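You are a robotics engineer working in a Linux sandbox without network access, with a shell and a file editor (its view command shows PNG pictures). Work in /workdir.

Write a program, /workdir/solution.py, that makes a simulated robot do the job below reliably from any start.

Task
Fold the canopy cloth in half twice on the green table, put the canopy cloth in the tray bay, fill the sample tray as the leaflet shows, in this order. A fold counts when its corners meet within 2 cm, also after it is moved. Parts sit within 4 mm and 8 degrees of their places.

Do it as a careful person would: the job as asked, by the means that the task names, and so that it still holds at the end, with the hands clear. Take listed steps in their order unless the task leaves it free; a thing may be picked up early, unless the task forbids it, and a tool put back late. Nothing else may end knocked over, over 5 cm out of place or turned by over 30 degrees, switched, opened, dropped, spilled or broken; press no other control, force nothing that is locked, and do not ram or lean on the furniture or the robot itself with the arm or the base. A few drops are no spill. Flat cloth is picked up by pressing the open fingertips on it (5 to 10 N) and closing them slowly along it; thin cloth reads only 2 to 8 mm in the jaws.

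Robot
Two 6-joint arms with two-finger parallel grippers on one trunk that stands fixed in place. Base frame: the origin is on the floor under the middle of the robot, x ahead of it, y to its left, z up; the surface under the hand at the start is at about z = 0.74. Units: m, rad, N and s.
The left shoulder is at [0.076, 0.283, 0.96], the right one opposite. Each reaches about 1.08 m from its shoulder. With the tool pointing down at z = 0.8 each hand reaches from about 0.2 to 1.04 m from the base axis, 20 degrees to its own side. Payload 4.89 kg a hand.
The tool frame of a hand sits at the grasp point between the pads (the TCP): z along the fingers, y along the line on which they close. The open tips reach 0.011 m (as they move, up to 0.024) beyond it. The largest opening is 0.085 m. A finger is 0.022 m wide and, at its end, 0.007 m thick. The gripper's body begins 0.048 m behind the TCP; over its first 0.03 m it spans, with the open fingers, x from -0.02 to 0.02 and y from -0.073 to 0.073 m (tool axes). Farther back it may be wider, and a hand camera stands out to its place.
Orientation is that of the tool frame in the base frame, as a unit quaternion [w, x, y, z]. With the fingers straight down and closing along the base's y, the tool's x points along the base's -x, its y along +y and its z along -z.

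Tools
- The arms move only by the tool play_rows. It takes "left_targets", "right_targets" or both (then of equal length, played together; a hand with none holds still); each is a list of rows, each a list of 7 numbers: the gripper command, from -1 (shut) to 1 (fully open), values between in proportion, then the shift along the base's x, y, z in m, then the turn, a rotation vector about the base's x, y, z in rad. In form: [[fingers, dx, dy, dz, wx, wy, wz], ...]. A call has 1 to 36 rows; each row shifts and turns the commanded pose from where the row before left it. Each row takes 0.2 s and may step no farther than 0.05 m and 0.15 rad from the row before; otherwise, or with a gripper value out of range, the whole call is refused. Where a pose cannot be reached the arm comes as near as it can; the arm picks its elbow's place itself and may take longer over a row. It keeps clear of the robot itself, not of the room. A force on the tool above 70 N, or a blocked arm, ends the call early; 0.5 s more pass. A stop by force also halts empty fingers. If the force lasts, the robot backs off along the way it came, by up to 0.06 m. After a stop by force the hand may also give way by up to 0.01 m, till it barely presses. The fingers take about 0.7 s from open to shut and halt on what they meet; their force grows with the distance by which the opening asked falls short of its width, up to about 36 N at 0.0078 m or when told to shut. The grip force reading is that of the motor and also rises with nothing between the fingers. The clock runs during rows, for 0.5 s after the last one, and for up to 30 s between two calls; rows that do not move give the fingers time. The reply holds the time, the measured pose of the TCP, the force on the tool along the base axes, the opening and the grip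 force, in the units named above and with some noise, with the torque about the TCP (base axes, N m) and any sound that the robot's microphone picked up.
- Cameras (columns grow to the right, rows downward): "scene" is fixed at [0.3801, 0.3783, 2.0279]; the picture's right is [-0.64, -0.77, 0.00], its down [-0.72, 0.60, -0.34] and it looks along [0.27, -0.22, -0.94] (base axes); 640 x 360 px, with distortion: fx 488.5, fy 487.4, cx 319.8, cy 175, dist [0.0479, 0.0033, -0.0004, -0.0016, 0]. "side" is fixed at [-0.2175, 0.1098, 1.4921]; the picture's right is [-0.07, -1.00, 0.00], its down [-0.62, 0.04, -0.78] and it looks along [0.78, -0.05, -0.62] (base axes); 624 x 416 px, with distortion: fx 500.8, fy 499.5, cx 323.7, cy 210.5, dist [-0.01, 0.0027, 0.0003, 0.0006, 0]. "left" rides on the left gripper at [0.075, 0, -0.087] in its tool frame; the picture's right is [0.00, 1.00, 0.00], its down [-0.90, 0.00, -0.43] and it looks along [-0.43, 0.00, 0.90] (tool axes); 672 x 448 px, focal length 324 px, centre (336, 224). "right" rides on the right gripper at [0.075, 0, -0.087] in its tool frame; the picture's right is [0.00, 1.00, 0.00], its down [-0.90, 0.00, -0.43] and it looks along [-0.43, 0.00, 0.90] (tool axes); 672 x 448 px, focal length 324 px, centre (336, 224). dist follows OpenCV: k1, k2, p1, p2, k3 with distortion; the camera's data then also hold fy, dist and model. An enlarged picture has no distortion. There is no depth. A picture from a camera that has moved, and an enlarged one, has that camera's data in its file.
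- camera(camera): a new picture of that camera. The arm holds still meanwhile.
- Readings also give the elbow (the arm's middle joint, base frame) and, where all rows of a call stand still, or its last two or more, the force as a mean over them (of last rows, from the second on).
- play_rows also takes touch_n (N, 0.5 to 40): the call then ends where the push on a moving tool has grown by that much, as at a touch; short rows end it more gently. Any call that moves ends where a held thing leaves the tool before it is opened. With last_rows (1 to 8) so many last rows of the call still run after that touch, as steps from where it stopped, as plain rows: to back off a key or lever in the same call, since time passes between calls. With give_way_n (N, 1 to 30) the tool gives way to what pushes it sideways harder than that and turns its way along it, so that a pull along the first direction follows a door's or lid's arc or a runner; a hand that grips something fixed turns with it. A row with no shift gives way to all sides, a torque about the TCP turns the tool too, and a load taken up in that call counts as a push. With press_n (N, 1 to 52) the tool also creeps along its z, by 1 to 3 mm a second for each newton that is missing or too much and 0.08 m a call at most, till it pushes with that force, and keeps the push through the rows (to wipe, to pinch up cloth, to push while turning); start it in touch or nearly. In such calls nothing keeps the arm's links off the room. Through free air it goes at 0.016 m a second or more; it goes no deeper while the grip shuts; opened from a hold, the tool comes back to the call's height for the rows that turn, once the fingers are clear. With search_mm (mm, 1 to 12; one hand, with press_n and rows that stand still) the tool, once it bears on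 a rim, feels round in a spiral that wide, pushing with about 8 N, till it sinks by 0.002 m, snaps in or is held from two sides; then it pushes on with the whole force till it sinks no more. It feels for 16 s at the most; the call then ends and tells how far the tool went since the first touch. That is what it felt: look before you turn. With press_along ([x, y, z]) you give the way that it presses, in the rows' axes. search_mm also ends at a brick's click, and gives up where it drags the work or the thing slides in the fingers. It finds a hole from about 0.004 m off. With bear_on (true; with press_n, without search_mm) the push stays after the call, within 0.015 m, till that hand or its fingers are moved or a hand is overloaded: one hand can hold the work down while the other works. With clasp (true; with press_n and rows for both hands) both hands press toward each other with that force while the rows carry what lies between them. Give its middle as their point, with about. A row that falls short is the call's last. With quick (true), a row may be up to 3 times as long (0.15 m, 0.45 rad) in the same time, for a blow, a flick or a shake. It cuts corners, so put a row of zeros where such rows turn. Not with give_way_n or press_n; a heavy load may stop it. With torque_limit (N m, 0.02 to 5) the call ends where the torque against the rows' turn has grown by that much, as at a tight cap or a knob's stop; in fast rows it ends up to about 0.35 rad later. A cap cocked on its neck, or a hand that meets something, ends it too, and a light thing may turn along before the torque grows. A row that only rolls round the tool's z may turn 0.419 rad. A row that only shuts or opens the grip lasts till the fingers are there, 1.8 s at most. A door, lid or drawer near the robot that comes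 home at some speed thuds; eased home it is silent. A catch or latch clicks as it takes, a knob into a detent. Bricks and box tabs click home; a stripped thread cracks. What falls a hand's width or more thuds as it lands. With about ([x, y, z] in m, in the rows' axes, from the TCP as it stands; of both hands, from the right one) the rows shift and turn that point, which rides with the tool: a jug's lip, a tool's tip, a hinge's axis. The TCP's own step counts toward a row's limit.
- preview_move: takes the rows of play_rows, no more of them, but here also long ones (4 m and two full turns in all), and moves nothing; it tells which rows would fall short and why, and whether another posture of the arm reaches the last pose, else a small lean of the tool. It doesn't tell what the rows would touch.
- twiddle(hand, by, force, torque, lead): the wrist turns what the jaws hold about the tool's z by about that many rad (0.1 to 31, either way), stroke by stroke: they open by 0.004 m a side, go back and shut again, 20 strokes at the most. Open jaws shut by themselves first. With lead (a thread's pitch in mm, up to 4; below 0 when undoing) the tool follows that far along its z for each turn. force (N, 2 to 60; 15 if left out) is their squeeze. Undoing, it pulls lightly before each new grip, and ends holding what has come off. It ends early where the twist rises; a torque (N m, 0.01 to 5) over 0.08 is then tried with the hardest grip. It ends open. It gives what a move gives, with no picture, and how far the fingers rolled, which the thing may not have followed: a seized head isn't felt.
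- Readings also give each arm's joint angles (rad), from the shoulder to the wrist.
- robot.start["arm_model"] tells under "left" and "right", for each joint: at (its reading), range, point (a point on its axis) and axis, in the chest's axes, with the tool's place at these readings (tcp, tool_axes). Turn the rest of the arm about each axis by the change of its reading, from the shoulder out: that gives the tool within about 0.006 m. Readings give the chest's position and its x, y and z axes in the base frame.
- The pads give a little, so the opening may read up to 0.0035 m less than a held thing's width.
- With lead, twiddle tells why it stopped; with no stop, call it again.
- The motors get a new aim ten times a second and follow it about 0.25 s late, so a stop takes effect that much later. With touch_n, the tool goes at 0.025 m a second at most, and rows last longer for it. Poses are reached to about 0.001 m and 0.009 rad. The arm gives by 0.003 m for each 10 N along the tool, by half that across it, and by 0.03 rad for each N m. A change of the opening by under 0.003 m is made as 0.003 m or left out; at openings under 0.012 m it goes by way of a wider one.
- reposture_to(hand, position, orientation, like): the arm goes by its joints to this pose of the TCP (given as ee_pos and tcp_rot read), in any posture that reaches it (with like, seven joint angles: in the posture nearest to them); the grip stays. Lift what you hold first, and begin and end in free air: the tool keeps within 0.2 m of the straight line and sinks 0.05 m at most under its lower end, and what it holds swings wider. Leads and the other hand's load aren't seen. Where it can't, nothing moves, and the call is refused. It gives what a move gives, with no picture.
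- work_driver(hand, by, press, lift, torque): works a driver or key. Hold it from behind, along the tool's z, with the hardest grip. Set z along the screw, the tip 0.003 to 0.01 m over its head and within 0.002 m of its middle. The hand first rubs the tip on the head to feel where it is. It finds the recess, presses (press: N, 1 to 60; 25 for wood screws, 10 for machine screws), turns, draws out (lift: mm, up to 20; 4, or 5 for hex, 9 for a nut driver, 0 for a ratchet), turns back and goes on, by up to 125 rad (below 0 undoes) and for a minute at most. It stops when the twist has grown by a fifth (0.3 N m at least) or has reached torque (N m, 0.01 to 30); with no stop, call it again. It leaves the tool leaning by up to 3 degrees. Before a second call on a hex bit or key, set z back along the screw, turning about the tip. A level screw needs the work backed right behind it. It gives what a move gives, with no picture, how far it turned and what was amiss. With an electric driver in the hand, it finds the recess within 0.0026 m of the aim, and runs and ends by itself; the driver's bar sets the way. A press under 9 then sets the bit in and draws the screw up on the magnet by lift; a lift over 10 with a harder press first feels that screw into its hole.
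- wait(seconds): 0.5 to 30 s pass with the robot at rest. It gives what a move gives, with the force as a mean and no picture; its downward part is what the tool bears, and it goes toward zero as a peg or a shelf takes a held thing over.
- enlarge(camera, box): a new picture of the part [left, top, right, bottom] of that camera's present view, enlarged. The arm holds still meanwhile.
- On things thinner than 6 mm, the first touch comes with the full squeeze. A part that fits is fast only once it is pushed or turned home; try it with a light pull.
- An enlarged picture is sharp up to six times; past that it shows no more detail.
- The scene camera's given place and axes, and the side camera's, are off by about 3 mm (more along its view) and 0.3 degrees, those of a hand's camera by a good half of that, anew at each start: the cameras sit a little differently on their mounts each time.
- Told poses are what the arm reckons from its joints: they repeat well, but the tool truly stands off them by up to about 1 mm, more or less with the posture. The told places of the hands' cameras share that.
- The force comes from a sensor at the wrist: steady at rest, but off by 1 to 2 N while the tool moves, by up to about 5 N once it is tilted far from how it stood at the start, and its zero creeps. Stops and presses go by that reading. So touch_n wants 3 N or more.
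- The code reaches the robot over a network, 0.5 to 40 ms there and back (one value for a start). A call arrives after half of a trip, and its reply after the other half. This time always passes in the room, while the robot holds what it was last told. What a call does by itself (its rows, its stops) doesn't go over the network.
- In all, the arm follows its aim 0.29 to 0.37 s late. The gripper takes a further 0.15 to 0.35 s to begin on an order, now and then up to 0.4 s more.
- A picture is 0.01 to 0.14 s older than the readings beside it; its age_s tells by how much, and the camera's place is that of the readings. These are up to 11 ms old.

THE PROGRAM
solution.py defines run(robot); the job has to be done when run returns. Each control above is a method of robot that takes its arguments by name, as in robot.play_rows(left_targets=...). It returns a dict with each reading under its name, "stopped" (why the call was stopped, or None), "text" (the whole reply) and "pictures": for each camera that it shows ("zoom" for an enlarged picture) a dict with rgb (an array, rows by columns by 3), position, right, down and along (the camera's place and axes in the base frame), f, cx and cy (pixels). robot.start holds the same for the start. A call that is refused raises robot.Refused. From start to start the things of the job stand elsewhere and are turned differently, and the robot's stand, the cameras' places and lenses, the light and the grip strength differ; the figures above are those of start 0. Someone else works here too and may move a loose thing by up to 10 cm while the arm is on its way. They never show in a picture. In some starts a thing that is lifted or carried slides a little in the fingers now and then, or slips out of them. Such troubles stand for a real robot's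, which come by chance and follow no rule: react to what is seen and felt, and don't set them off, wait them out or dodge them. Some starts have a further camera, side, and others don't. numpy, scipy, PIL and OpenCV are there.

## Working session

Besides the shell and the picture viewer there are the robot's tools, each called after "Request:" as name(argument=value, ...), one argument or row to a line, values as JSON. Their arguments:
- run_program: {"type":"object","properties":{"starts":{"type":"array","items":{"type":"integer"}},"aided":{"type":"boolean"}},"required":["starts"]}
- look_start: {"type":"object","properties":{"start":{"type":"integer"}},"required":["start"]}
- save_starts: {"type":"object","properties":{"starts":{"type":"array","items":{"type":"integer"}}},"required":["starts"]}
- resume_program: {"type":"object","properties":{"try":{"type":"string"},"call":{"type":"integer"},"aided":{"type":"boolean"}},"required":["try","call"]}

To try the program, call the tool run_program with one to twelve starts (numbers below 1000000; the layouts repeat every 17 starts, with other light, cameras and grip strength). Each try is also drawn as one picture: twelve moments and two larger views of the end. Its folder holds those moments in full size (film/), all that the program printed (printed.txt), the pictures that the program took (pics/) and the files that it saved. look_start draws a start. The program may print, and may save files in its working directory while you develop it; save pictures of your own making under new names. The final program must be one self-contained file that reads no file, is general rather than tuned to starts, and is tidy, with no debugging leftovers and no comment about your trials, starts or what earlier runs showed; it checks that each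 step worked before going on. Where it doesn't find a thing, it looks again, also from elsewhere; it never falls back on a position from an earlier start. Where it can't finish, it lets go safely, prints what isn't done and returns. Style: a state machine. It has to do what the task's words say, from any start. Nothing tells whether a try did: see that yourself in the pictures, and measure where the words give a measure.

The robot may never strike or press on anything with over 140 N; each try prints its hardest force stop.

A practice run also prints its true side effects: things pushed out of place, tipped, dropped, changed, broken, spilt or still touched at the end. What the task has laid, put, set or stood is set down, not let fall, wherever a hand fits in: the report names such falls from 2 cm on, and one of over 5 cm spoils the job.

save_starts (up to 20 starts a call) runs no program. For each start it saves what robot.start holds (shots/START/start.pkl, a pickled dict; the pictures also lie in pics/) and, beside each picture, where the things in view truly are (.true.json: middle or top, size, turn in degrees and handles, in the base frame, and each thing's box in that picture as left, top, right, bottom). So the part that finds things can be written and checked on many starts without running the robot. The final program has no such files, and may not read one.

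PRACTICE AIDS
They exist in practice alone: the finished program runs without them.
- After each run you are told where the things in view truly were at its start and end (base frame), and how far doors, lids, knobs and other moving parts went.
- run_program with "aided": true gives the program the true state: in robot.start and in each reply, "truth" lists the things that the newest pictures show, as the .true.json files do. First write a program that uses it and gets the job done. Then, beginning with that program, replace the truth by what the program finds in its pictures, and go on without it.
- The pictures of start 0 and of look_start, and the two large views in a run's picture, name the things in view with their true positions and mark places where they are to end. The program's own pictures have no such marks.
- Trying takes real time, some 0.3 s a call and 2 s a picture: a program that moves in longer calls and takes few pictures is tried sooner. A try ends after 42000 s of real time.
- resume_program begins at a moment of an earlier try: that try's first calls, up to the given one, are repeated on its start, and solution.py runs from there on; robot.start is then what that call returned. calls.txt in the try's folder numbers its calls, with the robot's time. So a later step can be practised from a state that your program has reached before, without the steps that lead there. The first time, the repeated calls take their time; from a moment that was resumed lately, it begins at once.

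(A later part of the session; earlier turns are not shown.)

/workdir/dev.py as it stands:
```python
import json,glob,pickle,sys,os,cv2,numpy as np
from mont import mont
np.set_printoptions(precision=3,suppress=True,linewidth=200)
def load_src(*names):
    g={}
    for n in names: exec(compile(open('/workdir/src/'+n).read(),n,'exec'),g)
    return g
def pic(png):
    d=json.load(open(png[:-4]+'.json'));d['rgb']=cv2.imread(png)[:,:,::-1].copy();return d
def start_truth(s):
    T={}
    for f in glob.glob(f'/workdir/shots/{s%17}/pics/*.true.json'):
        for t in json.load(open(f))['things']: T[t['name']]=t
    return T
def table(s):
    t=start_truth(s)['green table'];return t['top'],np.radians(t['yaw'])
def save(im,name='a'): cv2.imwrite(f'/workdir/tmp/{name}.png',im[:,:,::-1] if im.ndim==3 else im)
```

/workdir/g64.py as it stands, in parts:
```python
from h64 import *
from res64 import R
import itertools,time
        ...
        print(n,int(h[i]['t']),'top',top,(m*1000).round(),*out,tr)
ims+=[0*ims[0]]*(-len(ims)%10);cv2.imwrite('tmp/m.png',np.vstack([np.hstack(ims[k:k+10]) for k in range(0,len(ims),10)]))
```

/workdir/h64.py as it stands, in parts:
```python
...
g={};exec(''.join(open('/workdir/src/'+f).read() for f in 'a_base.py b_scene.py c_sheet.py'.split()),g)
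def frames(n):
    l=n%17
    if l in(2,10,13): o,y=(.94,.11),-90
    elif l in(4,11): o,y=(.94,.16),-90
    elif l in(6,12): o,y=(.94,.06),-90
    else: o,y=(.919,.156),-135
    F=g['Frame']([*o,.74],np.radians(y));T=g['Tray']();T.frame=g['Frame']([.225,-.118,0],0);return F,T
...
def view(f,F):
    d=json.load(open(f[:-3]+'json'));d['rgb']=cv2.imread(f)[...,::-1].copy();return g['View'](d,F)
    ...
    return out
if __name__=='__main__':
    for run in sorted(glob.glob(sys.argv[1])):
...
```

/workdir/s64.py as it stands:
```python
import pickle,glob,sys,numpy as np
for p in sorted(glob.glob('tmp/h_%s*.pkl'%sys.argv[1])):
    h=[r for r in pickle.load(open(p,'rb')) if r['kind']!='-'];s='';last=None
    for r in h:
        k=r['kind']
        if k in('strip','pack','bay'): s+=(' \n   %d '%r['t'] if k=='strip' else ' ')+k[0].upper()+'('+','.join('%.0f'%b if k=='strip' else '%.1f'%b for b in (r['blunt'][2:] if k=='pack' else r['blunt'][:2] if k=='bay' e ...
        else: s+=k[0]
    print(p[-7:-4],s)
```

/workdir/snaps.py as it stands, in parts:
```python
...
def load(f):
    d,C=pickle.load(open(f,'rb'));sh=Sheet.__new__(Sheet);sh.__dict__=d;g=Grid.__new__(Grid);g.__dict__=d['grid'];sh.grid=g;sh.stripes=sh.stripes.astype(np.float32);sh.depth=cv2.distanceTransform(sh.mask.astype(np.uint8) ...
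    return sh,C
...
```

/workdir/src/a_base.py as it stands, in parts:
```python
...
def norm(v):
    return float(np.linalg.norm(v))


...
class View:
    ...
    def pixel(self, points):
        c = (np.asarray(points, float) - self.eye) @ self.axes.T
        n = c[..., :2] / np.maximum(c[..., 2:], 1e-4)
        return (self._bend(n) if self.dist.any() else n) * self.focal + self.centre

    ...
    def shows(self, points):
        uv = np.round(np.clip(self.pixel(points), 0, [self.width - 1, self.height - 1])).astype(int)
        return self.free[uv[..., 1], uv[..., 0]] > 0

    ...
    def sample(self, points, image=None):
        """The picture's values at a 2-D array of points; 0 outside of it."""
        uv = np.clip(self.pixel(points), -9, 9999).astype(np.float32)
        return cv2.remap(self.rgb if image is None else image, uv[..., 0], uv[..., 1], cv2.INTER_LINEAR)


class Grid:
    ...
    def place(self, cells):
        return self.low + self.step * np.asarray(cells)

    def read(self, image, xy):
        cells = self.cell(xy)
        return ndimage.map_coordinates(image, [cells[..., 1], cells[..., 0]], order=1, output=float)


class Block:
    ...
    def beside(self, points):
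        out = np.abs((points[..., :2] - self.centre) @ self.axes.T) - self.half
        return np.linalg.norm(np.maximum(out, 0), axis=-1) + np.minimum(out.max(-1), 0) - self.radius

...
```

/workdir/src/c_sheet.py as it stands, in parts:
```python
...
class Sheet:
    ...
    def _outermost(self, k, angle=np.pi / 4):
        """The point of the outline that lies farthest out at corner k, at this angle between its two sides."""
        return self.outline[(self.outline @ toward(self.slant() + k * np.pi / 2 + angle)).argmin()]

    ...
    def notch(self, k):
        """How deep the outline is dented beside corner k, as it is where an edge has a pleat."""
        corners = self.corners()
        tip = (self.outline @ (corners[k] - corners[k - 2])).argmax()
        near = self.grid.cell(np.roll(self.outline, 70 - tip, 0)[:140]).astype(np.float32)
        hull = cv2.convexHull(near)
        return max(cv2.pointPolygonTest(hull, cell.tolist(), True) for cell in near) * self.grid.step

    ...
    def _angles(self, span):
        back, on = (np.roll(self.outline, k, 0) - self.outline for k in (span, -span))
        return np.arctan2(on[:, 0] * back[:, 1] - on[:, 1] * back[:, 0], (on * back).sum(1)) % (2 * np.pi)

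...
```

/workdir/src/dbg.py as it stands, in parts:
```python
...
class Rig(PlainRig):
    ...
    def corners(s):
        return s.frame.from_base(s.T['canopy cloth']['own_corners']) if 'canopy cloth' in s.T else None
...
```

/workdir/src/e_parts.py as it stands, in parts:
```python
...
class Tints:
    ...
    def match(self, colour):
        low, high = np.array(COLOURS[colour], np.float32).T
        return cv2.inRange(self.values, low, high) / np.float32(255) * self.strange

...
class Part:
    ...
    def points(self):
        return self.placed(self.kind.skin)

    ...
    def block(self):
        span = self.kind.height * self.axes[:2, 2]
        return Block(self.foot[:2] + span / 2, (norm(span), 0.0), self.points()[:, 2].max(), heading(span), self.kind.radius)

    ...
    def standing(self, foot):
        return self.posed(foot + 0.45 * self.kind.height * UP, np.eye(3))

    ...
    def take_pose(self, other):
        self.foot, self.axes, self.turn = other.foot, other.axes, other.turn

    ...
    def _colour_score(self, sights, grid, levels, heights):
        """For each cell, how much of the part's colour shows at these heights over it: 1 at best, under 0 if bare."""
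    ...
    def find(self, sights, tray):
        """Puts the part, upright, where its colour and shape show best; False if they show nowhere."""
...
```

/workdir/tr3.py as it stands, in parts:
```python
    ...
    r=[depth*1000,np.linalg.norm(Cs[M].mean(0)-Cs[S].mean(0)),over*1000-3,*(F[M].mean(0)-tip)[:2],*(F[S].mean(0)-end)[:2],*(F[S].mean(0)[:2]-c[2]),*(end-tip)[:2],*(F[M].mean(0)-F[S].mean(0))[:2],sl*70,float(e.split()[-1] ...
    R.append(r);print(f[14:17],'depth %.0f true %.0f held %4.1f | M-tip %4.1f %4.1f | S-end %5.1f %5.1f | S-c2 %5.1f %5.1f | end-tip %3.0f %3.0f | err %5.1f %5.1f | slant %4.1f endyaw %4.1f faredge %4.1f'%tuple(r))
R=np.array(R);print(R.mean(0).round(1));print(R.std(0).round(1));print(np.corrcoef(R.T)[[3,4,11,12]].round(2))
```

```bash
cd /workdir; cat > b69.py <<'EOF'
from h64 import *
exec(open('/workdir/src/e_parts.py').read(),g)
F,T=frames(993)
def V(k): return view('runs/069_start993/pics/%d_right.png'%k,F)
ks=[790,792,794,796,798,800]
if __name__=='__main__':
    parts=[g['Part'](*s) for s in g['LEAFLET']]
    for p in parts[:11]:
        p.take_pose(p.standing(T.place(g['SOCKETS'][p.socket][0],g['FLOOR'])));p.seated=True
    P=np.array([.3507,-.2277,.015]);rows=[]
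    S=[g['Tints'](V(k),T,parts[:11]) for k in ks]
    for t in S:
        v=t.view;u=v.pixel(P).round().astype(int);print(u, t.values[u[1],u[0]] if v.shows(P) else None)
        def cr(im): return cv2.resize(cv2.getRectSubPix(np.ascontiguousarray(im).astype(np.uint8),(70,70),(float(u[0]),float(u[1]))),(210,210),interpolation=0)
        rows.append(np.vstack([cr(v.rgb[...,::-1]),cr(np.dstack([v.free*255,t.judged*255,t.match('teal')*255]))]))
    cv2.imwrite('tmp/m.png',np.hstack(rows))
    p=parts[11];grid=g['Grid']([-.3,-.34],g['TABLE']/2,.003);pts=grid.points();lv=g['PLATE']*(T.block().beside(pts)<0)
    for h in (np.array([.3,.6,.9])*.03,[.012]):
        sc=p._colour_score(S,grid,lv,h);_,top,_,cell=cv2.minMaxLoc(sc);print(top,grid.place(cell))
    print(p.find(S,T),p.foot,p.doubtful)
EOF
python b69.py; python s64.py 069; sed -i 's/from res64 import R/from res69 import R/' g64.py; cp tmp/m.png tmp/m1.png; python g64.py 069
```

```text
[593 213] [-0.6545701   0.25814104 -0.6238003 ]
[439 211] [-0.56965613  0.27170753 -0.52150875]
[293 212] [-0.35885763  0.2828493  -0.331601  ]
[314   3] [-0.39309883  0.30755854 -0.3312931 ]
[499   7] [-0.39117956  0.2908225  -0.43212828]
[ 449 -560] None
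0.011769804172217846 [ 0.339 -0.226]
0.02929416485130787 [ 0.342 -0.223]
False None True
994 xxxxfffffffxffff 
   443 S(4,4,3,2)e P(2.7,5.8)[136-144] P(3.1,4.5)[137-144]e B(2.9,4.0)[139-146] B(3.9,5.7)[141-146]
994 443 top 2 [30. 21.] p 5(b6) p 3(b4) b 11(b4) b 12(b6) TRUE xy 33
```

View /workdir/tmp/m1.png

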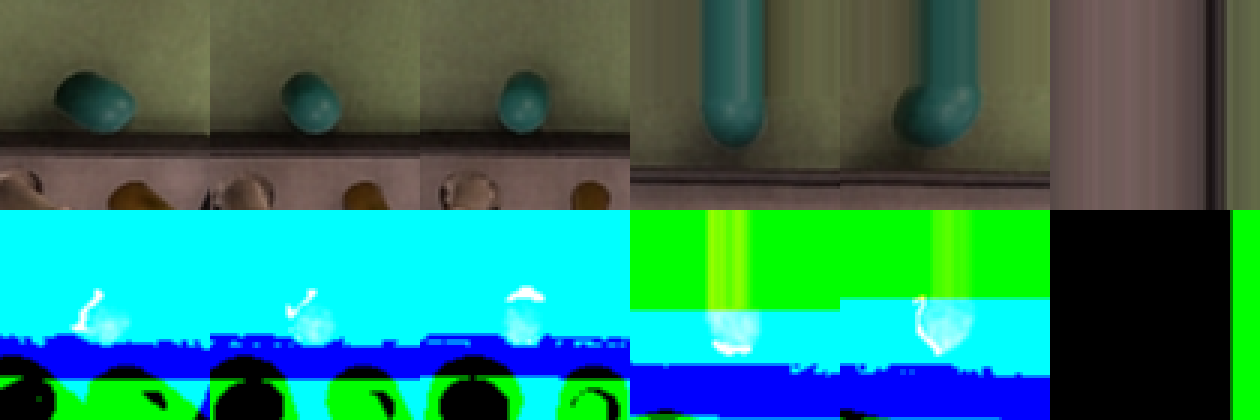

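```bash
cd /workdir; grep -n "def greenness" -B12 -A12 src/b_scene.py; grep -n greenness src/[a-g]_*.py; cat > c69.py <<'EOF'
from h64 import *
F,T=frames(994);h=pickle.load(open('tmp/h_069_start994.pkl','rb'))
i=[k for k,r in enumerate(h) if r['kind']=='strip'][0];ims=[]
for r in h[i:i+16]:
    im=cv2.imread(r['f']);im=np.clip(255*(im/255.)**.65,0,255).astype(np.uint8);im=cv2.resize(im,(448,299));cv2.putText(im,'%d %s c%d'%(r['t'],r['kind'],r['call']),(3,20),0,.6,(255,255,255),2);ims.append(im)
cv2.imwrite('tmp/m2.png',np.vstack([np.hstack(ims[k:k+4]) for k in range(0,16,4)]))
EOF
python c69.py
```

```text
10-BAY = np.array([0.0, 0.092])
11-BAY_SIZE = np.array([0.2, 0.174])
12-SOCKETS = [(np.array([x, y]), width / 2)
13-           for y, widths in ((-0.023, (0.041, 0.041)), (-0.083, (0.031, 0.0364)), (-0.143, (0.02, 0.025)))
14-           for x, width in zip((-0.075, -0.025, 0.025, 0.075), widths + widths[::-1])]
15-
16-
17-def log_colours(rgb, blur=0.0):
18-    rgb = rgb.astype(np.float32)
19-    return np.log((cv2.GaussianBlur(rgb, (0, 0), blur) if blur else rgb) + 4)
20-
21-
22:def greenness(rgb):
23-    """About 1 on the table's own colour, 0 on anything else."""
24-    red, green, blue = log_colours(rgb, 0.7).transpose(2, 0, 1)
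25-    excess = green - np.maximum(red, blue)
26-    level = np.median(excess[excess > 0.1]) if (excess > 0.1).any() else 1.0
27-    return np.clip(excess / level, 0, 1).astype(np.float32)
28-
29-
30-def brightness(rgb):
31-    return np.sqrt(rgb.astype(np.float32).mean(-1) / 255)
32-
33-
34-def locate(grid, layers, reach, yaws):
src/b_scene.py:22:def greenness(rgb):
src/b_scene.py:112:    evidence = sum(view.shows(points) * np.where(view.sample(points, greenness(view.rgb)) > 0.5, 1.0, -0.4)
src/b_scene.py:129:    frame, count = align(Frame([0, 0, 0], 0), view, [(edges, greenness(view.rgb), 0.3)], (0.04, 0.015, 0.008), 0.002)
src/b_scene.py:136:    frame, count = align(Frame([0, 0, 0], 0), view, [(edges, greenness(view.rgb), 0.3)], (0.018, 0.006), 0.0015)
src/b_scene.py:164:        green = view.shows(points) * (2 * view.sample(points, greenness(view.rgb)) - 1)
src/b_scene.py:175:        frame, count = align(Frame(at(xy, 0), yaw), view, [(edges, greenness(view.rgb), 0.3)], (0.015, 0.005), 0.002)
src/b_scene.py:215:        green = seen * (2 * view.sample(points, greenness(view.rgb)) - 1)
src/b_scene.py:237:        light, green = brightness(view.rgb), greenness(view.rgb)
src/c_sheet.py:14:    found, count = align(frame, view, [(edges, 1 - greenness(view.rgb), 0.3)], (0.025, 0.008), 0.003)
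src/c_sheet.py:80:        return (seen & (view.sample(within, greenness(view.rgb)) > 0.6)).sum() <= 0.12 * seen.sum()
src/e_parts.py:60:        green, colours = greenness(view.rgb), log_colours(view.rgb, 0.7)
```

View /workdir/tmp/m2.png

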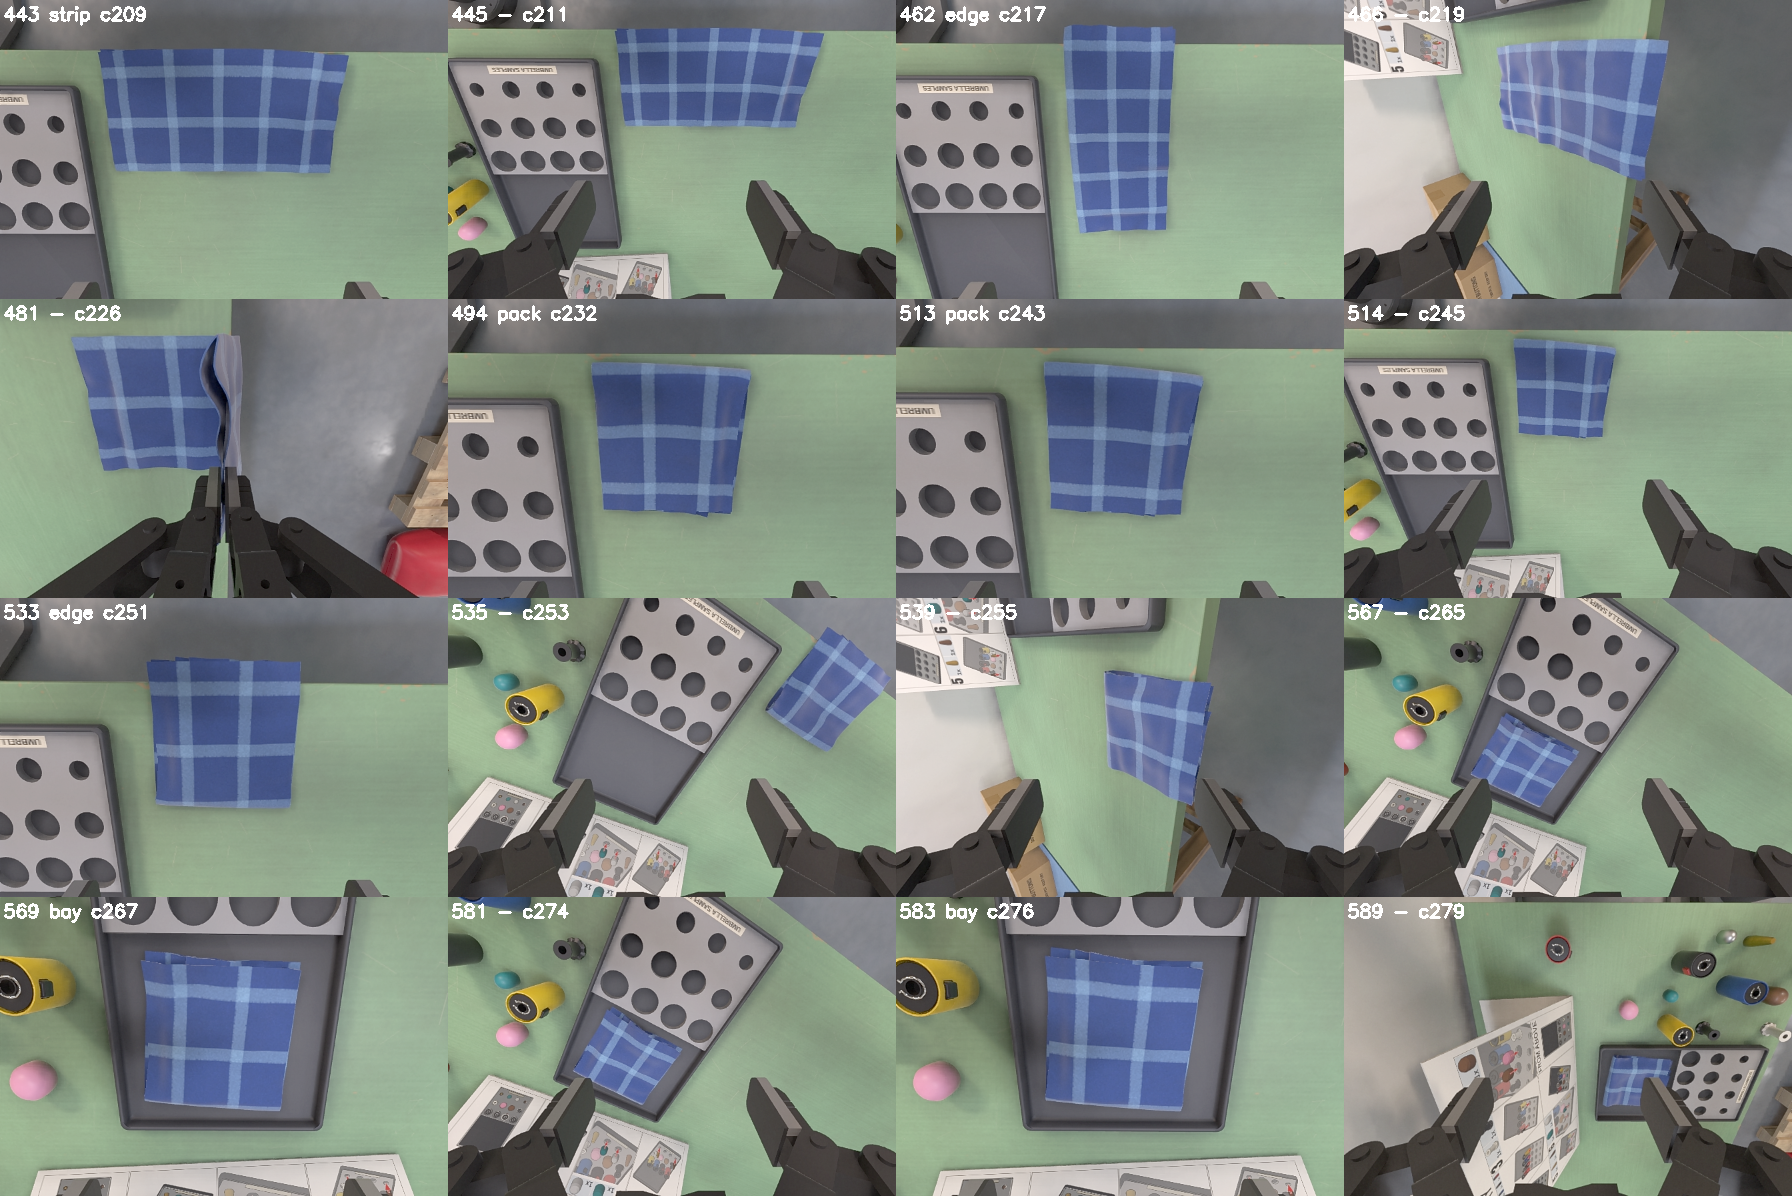

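```bash
cd /workdir; nproc; ls -d runs/069_* | xargs -P 12 -I{} python h64.py {} > /dev/null; cat > n69.py <<'EOF'
from h64 import *
import res64,res69,itertools
R={**res64.R,**res69.R};ims=[]
for p in sorted(glob.glob('tmp/h_06[49]*.pkl')):
    n=int(p.split('start')[1][:-4]);F,T=frames(n);h=pickle.load(open(p,'rb'))
    S=[k for k,r in enumerate(h) if r['kind']=='strip'];sh=lambda r:g['Sheet'](view(r['f'],F),r['place'],.28,T)
    for i,e in zip(S,S[1:]+[None]):
        seg=h[i:e];P=[k for k,r in enumerate(seg) if r['kind']=='pack'];E=[r for r in seg[:P[0]] if r['kind']=='edge'] if P else []
        if not E: continue
        side=1 if seg[P[0]-1]['eye'][0]-.075>E[-1]['corners'][:,0].mean() else -1;k=2 if side>0 else 3
        tr=0 if e else 1000*max(np.linalg.norm((np.array(a)-b)) for a,b in itertools.combinations(R[n],2))
        r=seg[P[0]];s=sh(r);print(n,int(r['t']),'side',side,'notch',[round(sh(seg[j]).notch(k)*1000,1) for j in P],'true %.0f'%tr if tr else '')
        if e: continue
        c=s.corners()[k]+[-side*.035,-.008];G=g['Grid'](c-[.05,.022],c+[.05,.022],.00025);im=np.clip(255*(view(r['f'],F).sample(G.points(.003))[::-1,::side,::-1]/255.)**.65,0,255).astype(np.uint8)
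        m=cv2.imread(seg[P[0]-1]['f'])[:448,150:520];m=cv2.resize(np.clip(255*(m/255.)**.65,0,255).astype(np.uint8)[:300,110:280],(100,im.shape[0]))
        im=np.ascontiguousarray(np.hstack([im,m]));cv2.putText(im,'%d s%d T%.0f'%(n,side,tr),(3,18),0,.6,(0,0,255) if tr>20 else (0,0,0),2);ims.append(im)
ims+=[0*ims[0]]*(-len(ims)%4);cv2.imwrite('tmp/m.png',np.vstack([np.hstack(ims[k:k+4]) for k in range(0,len(ims),4)]))
EOF
python n69.py; python s64.py 069
```

```text
2
978 378 side 1 notch [3.7, 3.9] 
978 687 side 1 notch [6.2, 2.7] 
978 1330 side -1 notch [3.3, 2.6] 
978 2739 side 1 notch [1.6, 1.0] true 9
979 962 side -1 notch [3.0, 3.0] 
979 1431 side -1 notch [2.3, 1.8] true 11
980 874 side -1 notch [1.2, 1.4] 
980 2182 side -1 notch [1.0, 1.3] true 28
981 963 side -1 notch [3.1, 1.9] true 16
982 662 side -1 notch [3.0, 4.3] 
982 1023 side -1 notch [2.3, 1.0] true 14
983 426 side -1 notch [1.5, 1.3] true 9
984 389 side -1 notch [2.6, 3.1] 
984 2957 side 1 notch [1.9, 4.0] 
984 3575 side -1 notch [1.5, 1.3] true 28
985 1393 side 1 notch [2.6, 2.5] true 12
986 574 side -1 notch [1.2, 1.5] true 15
987 1520 side -1 notch [1.5, 1.0] 
987 1947 side 1 notch [0.9, 0.8] 
987 2291 side -1 notch [1.0, 0.8] true 35
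988 302 side 1 notch [1.1, 1.0] true 13
989 318 side -1 notch [7.3, 7.8] 
989 1079 side -1 notch [1.7, 1.0] 
989 2196 side -1 notch [2.6, 1.9] true 16
1000 397 side 1 notch [1.2, 1.0] true 10
1001 325 side 1 notch [0.9, 0.9] true 9
990 303 side 1 notch [0.8, 0.9] true 10
992 353 side 1 notch [3.5, 3.6] true 13
993 625 side 1 notch [1.0, 1.3] true 14
994 494 side -1 notch [4.0, 1.6] true 34
995 552 side 1 notch [2.0, 1.9] 
995 1599 side 1 notch [1.7, 1.0] true 15
996 589 side -1 notch [1.6, 2.0] true 11
997 480 side 1 notch [4.0, 2.7] true 16
998 1032 side -1 notch [1.7] true 10
999 1662 side -1 notch [1.9, 2.7] 
999 2151 side -1 notch [2.0, 2.4] true 14
000 xxxxfxfffff 
   346 S(2,2,2,2)e P(2.5,1.8)[138-144] P(1.8,1.6)[139-144]e B(2.2,6.6)[141-147] B(2.6,5.8)[143-148]
001 xxxxxfff 
   275 S(4,5,2,5)e P(5.1,2.5)[139-140] P(5.3,2.1)[137-141]e B(5.6,8.3)[133-147] B(5.5,8.1)[132-146]
990 xxxxfff 
   255 S(2,5,2,2)e P(3.3,13.0)[139-149] P(2.5,13.2)[141-149]ee B(3.6,5.2)[144-149] B(2.8,5.2)[144-149]
991 xxxxxfffff 
   331 S(1,2,3,5)eeexxxxxxxffffffxfffffxff 
   1008 S(2,7,3,5)eeee B(2.3,1.3)[137-150] B(1.8,1.1)[139-149]
992 xxxxxxxxxff 
   305 S(6,4,2,2)e P(5.9,2.1)[140-141] P(6.6,2.5)[140-142]e B(4.5,2.1)[134-143] B(6.3,2.2)[135-144]
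993 xxxxxxxxffffffffxff 
   574 S(2,2,3,7)e P(1.8,1.9)[137-141] P(2.9,2.5)[140-142]e B(5.3,11.5)[137-145] B(4.8,11.2)[136-146]
994 xxxxfffffffxffff 
   443 S(4,4,3,2)e P(2.7,5.8)[136-144] P(3.1,4.5)[137-144]e B(2.9,4.0)[139-146] B(3.9,5.7)[141-146]
995 xxxfffffffxffffffxxff 
   502 S(5,6,2,1)e P(3.4,3.6)[140-144] P(4.5,3.3)[140-145]exxxxxxxxxxxxxxxxffffffffxffffffxfffffff 
   1549 S(5,8,3,2)e P(2.0,2.7)[136-144] P(3.5,5.2)[139-144]e B(5.7,4.6)[141-146] B(5.2,3.0)[143-146]
996 xxffffffxfffffxfff 
   541 S(12,2,2,6)e P(2.8,2.2)[139-143] P(3.8,3.0)[136-146]e B(1.6,2.4)[142-143] B(1.6,2.9)[142-143]
997 xxxxxxxxffffffff 
   430 S(5,4,2,2)e P(7.6,3.1)[140-146] P(4.7,3.9)[140-147]e B(5.4,2.0)[140-149] B(6.0,2.0)[139-149]
998 xxxxxxxxxxxxxxxxxfffffffffffxfffffffff 
   964 S(2,5,1,1)ee P(4.6,3.8)[141-144]e B(5.8,3.8)[135-147] B(5.0,4.7)[137-147]
999 xxxxxxxfffffffffffxfffffffffffxfffffffxffxffffffffxfffffxffffffffxfffff 
   1613 S(7,2,3,4)e P(4.8,4.9)[138-142] P(4.6,5.5)[138-142]exxxxxxfffffffff 
   2102 S(4,3,3,4)e P(2.6,3.7)[138-145] P(1.5,4.6)[139-144]e B(6.0,5.7)[133-146] B(5.6,7.3)[134-147]
```

View /workdir/tmp/m.png

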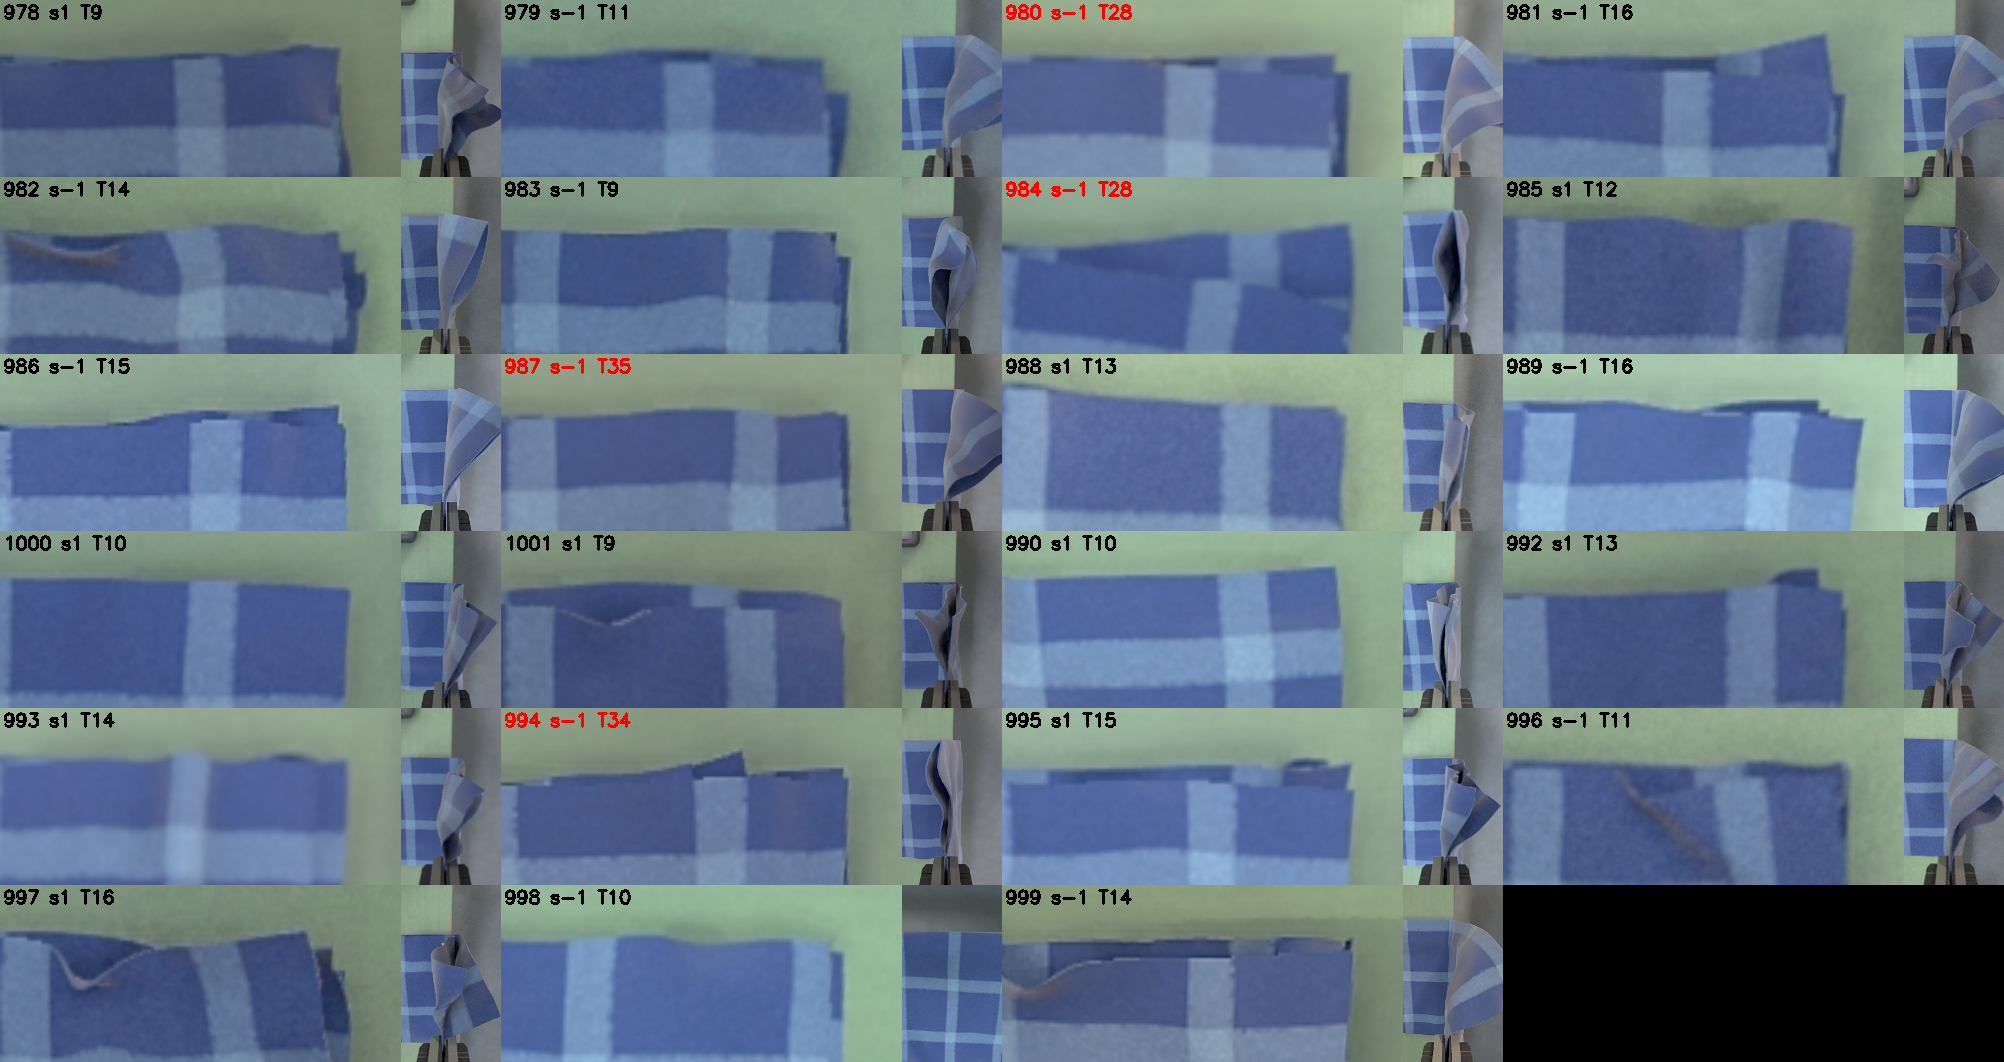

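```bash
cd /workdir; cat > o69.py <<'EOF'
from h64 import *
import res64,res69,itertools
from scipy import ndimage
R={**res64.R,**res69.R};ims=[]
def steps(s,k):
    a=s._angles(3);d=np.linalg.norm(s.outline-s._outermost(k),axis=1)
    m=(a==ndimage.minimum_filter1d(a,7,mode='wrap'))&(a<2.6)&(d<.06)&(d>.012)
    return ' '.join('%.0f@%.2f'%(d[j]*1000,a[j]) for j in np.nonzero(m)[0])
for p in sorted(glob.glob('tmp/h_06[49]*.pkl')):
    n=int(p.split('start')[1][:-4]);F,T=frames(n);h=pickle.load(open(p,'rb'))
    S=[k for k,r in enumerate(h) if r['kind']=='strip'];sh=lambda r:g['Sheet'](view(r['f'],F),r['place'],.28,T)
    for i,e in zip(S,S[1:]+[None]):
        seg=h[i:e];P=[k for k,r in enumerate(seg) if r['kind']=='pack'];E=[r for r in seg[:P[0]] if r['kind']=='edge'] if P else []
        if not E: continue
        side=1 if seg[P[0]-1]['eye'][0]-.075>E[-1]['corners'][:,0].mean() else -1;k=2 if side>0 else 3
        tr=0 if e else 1000*max(np.linalg.norm((np.array(a)-b)) for a,b in itertools.combinations(R[n],2))
        E2=[j for j,r in enumerate(seg) if j>P[-1] and r['kind']=='edge'];dep=seg[P[-1]]['sides'][[1,3]].mean()
        print(n,int(seg[P[0]]['t']),*['%s[%s]'%(r['kind'][0],steps(sh(r),k-2*(r['kind']=='bay'))) for r in seg if r['kind'] in('pack','bay')],'dep %.0f'%dep,['%.0f'%(dep-1000*(seg[j]['corners'][2:,1].mean()+.34)) for j in E2],'true %.0f'%tr if tr else '')
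        if n in(995,999) and e:
            for r in seg[E2[-1]:E2[-1]+5]:
                im=cv2.imread(r['f']);im=np.clip(255*(im/255.)**.65,0,255).astype(np.uint8);ims.append(cv2.resize(im,(400,267)))
cv2.imwrite('tmp/m.png',np.vstack([np.hstack(ims[k:k+5]) for k in range(0,len(ims),5)]))
EOF
python o69.py
```

```text
978 378 p[] p[] dep 141 [] 
978 687 p[12@2.07] p[] dep 141 [] 
978 1330 p[] p[] b[19@2.07] b[18@2.15 25@2.60] dep 141 ['26'] 
978 2739 p[] p[] b[] dep 140 ['28'] true 9
979 962 p[13@2.34] p[16@2.41] dep 143 [] 
979 1431 p[] p[] b[] b[] dep 142 ['26'] true 11
980 874 p[] p[] b[24@2.33] b[26@2.36] dep 143 ['24'] 
980 2182 p[] p[] b[] dep 142 ['24'] true 28
981 963 p[] p[] b[15@2.35] dep 143 ['24'] true 16
982 662 p[] p[14@2.13] dep 144 [] 
982 1023 p[] p[] b[] b[] dep 145 ['24'] true 14
983 426 p[] p[] b[] dep 143 ['24'] true 9
984 389 p[15@2.39] p[13@2.10] dep 142 [] 
984 2957 p[] p[] b[] b[] dep 135 ['24'] 
984 3575 p[] p[] b[] dep 142 ['26'] true 28
985 1393 p[] p[] b[] dep 144 ['26'] true 12
986 574 p[] p[] b[] dep 140 ['28'] true 15
987 1520 p[] p[] b[21@2.26] b[21@2.19] dep 141 ['29'] 
987 1947 p[] p[] b[] b[] dep 142 ['26'] 
987 2291 p[] p[] b[] dep 141 ['28'] true 35
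988 302 p[] p[] b[] b[] dep 140 ['27'] true 13
989 318 p[28@2.08] p[29@2.13] dep 147 [] 
989 1079 p[] p[] b[19@2.22] b[19@2.20] dep 143 ['26'] 
989 2196 p[] p[12@2.39] b[12@2.34] b[13@2.34] dep 143 ['24'] true 16
1000 397 p[] p[] b[] b[] dep 142 ['19'] true 10
1001 325 p[] p[] b[] b[] dep 139 ['19'] true 9
990 303 p[] p[] b[] b[] dep 146 ['18', '25'] true 10
992 353 p[] p[] b[] b[] dep 142 ['21'] true 13
993 625 p[] p[] b[] b[] dep 141 ['22'] true 14
994 494 p[26@1.96] p[] b[] b[] dep 142 ['22'] true 34
995 552 p[] p[12@2.46] dep 143 ['22'] 
995 1599 p[] p[] b[] b[] dep 142 ['19'] true 15
996 589 p[] p[] b[] b[] dep 141 ['23'] true 11
997 480 p[] p[] b[] b[] dep 143 ['18'] true 16
998 1032 p[] b[30@1.74 41@1.70] b[] dep 143 ['23'] true 10
999 1662 p[] p[12@2.42] dep 141 ['21'] 
999 2151 p[] p[] b[] b[13@2.07] dep 142 ['21'] true 14
```

View /workdir/tmp/m.png

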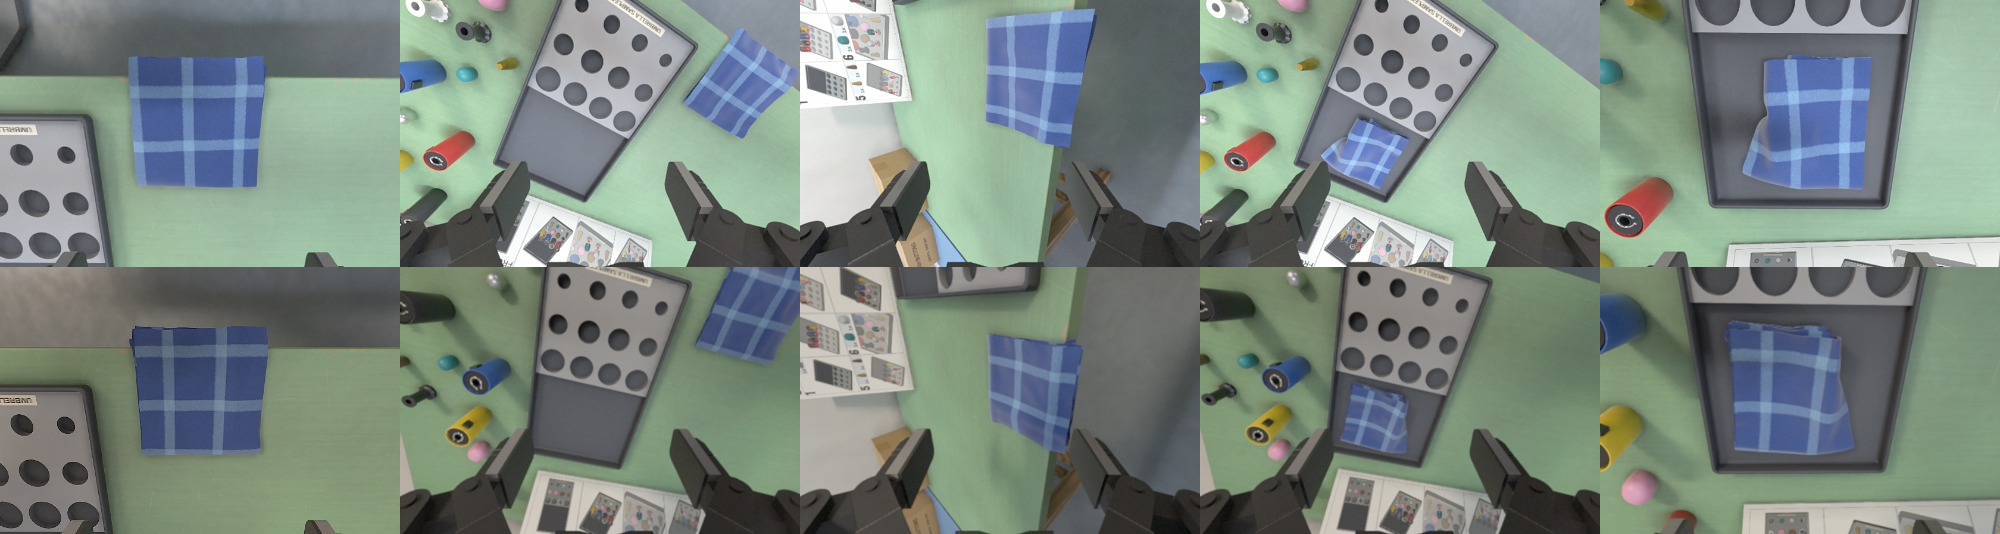

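```bash
cd /workdir; grep -n "table_colour" src/[a-g]_*.py; cat > p69.py <<'EOF'
from dev import *
g=load_src('a_base.py','b_scene.py');out=[]
for f in glob.glob('runs/*/pics/000_*.png')+glob.glob('shots/*/pics/000_*.png'):
    if 'true' in f or not os.path.exists(f[:-3]+'json') or f[5:8] in('065','066','067','068'): continue
    n=int(f.split('/')[1].split('start')[-1].split('_')[0]);v=g['View'](pic(f),g['Frame'](*table(n)))
    P=g['Grid']([-.55,-.3],[.55,.05],.01).points();m=v.shows(P)&(np.abs(P[...,0]-.225)>.12)&((P-v.eye)@v.axes[2]>.1)
    c=v.sample(P,g['log_colours'](v.rgb,.7))[m];c=c[2*c[:,1]-c[:,0]-c[:,2]>.2]
    if len(c)<100: continue
    r,gr,b=np.median(c,0);out.append((round(float(gr-max(r,b)),3),round(float(gr-r),2),round(float(gr-b),2),n,f.split('_')[-1][:-4]))
out=sorted(set(out));print(len(out));print(*out[:10],sep='\n');print(out[len(out)//2],out[-1]);a=np.array([o[:3] for o in out]);print(a.mean(0),a.std(0))
EOF
python p69.py; sed -n 100,140p src/b_scene.py
```

```text
src/b_scene.py:185:        self.table_colour = np.log([105.0, 140.0, 100.0])
src/e_parts.py:63:            tray.table_colour = np.median(colours[green > 0.7], 0)
src/e_parts.py:64:        red, mid, blue = (colours - tray.table_colour).transpose(2, 0, 1)
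256
(0.051, 0.05, 0.31, 993, 'right')
(0.117, 0.12, 0.33, 981, 'side')
(0.126, 0.13, 0.25, 5, 'scene')
(0.157, 0.16, 0.33, 22, 'right')
(0.16, 0.16, 0.35, 981, 'right')
(0.161, 0.16, 0.26, 1, 'right')
(0.162, 0.16, 0.33, 17, 'right')
(0.164, 0.21, 0.16, 57, 'scene')
(0.167, 0.17, 0.3, 66, 'side')
(0.169, 0.17, 0.3, 970, 'scene')
(0.23, 0.24, 0.23, 987, 'side') (0.285, 0.33, 0.28, 998, 'left')
[0.226 0.239 0.264] [0.029 0.038 0.037]
            return frame, 0
        fit = optimize.least_squares(
            lambda v: np.append(edges.misfit(view, pixels, frame.nudged(*v * free)), 0.02 * v * [1, 1, 0.1]),
            np.zeros(3), loss="cauchy", f_scale=max(tolerance / 2, reach / 8))
        frame, misfit = frame.nudged(*fit.x * free), fit.fun[:-3]
    return frame, int((np.abs(misfit) < tolerance).sum())


def find_table(views):
    """The frame at the middle of the table's top, y away from the robot, or None."""
    grid = Grid([-0.4, -1.2], [2.0, 1.2], 0.008)
    points = grid.points(TABLE_HEIGHT)
    evidence = sum(view.shows(points) * np.where(view.sample(points, greenness(view.rgb)) > 0.5, 1.0, -0.4)
                   for view in views)
    layers = [(evidence, lambda p: inside(p, TABLE))]
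    _, _, yaw = locate(grid, layers, 0.7, np.radians(np.arange(0, 180, 3)))
    score, xy, yaw = locate(grid, layers, 0.7, yaw + np.radians(np.arange(-2, 2.1, 0.5)))
    if score < 0.15:
        return None
    return Frame(at(xy, TABLE_HEIGHT), wrap(yaw + np.pi * (xy @ left_of(toward(yaw)) < 0)))


def table_error(view):
    """How the table's edges lie off the view's frame, or None if too little of them is seen."""
    x, y = TABLE / 2
    corners = [(-x, y), (-x, -y), (x, -y), (x, y)]
    edges = Edges.joined([Edges.line(a, b, 0.0, int(norm(np.subtract(a, b)) * 100)) for a, b in zip(corners, corners[1:])])
    hidden_side = ((view.eye - edges.points) * edges.normals).sum(1) > -0.02
    edges = Edges(edges.points[hidden_side], edges.normals[hidden_side])
    frame, count = align(Frame([0, 0, 0], 0), view, [(edges, greenness(view.rgb), 0.3)], (0.04, 0.015, 0.008), 0.002)
    return frame if count >= 25 else None


def front_edge(view, x):
    """The y of the table's front edge at x, as a view from over the table shows it, or None."""
    edges = Edges.line((x - 0.2, FRONT), (x + 0.2, FRONT), 0.0, 60)
    frame, count = align(Frame([0, 0, 0], 0), view, [(edges, greenness(view.rgb), 0.3)], (0.018, 0.006), 0.0015)
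    return float(frame.to_base([x, FRONT, 0.0])[1]) if count >= 15 else None


class Leaflet(Block):
```

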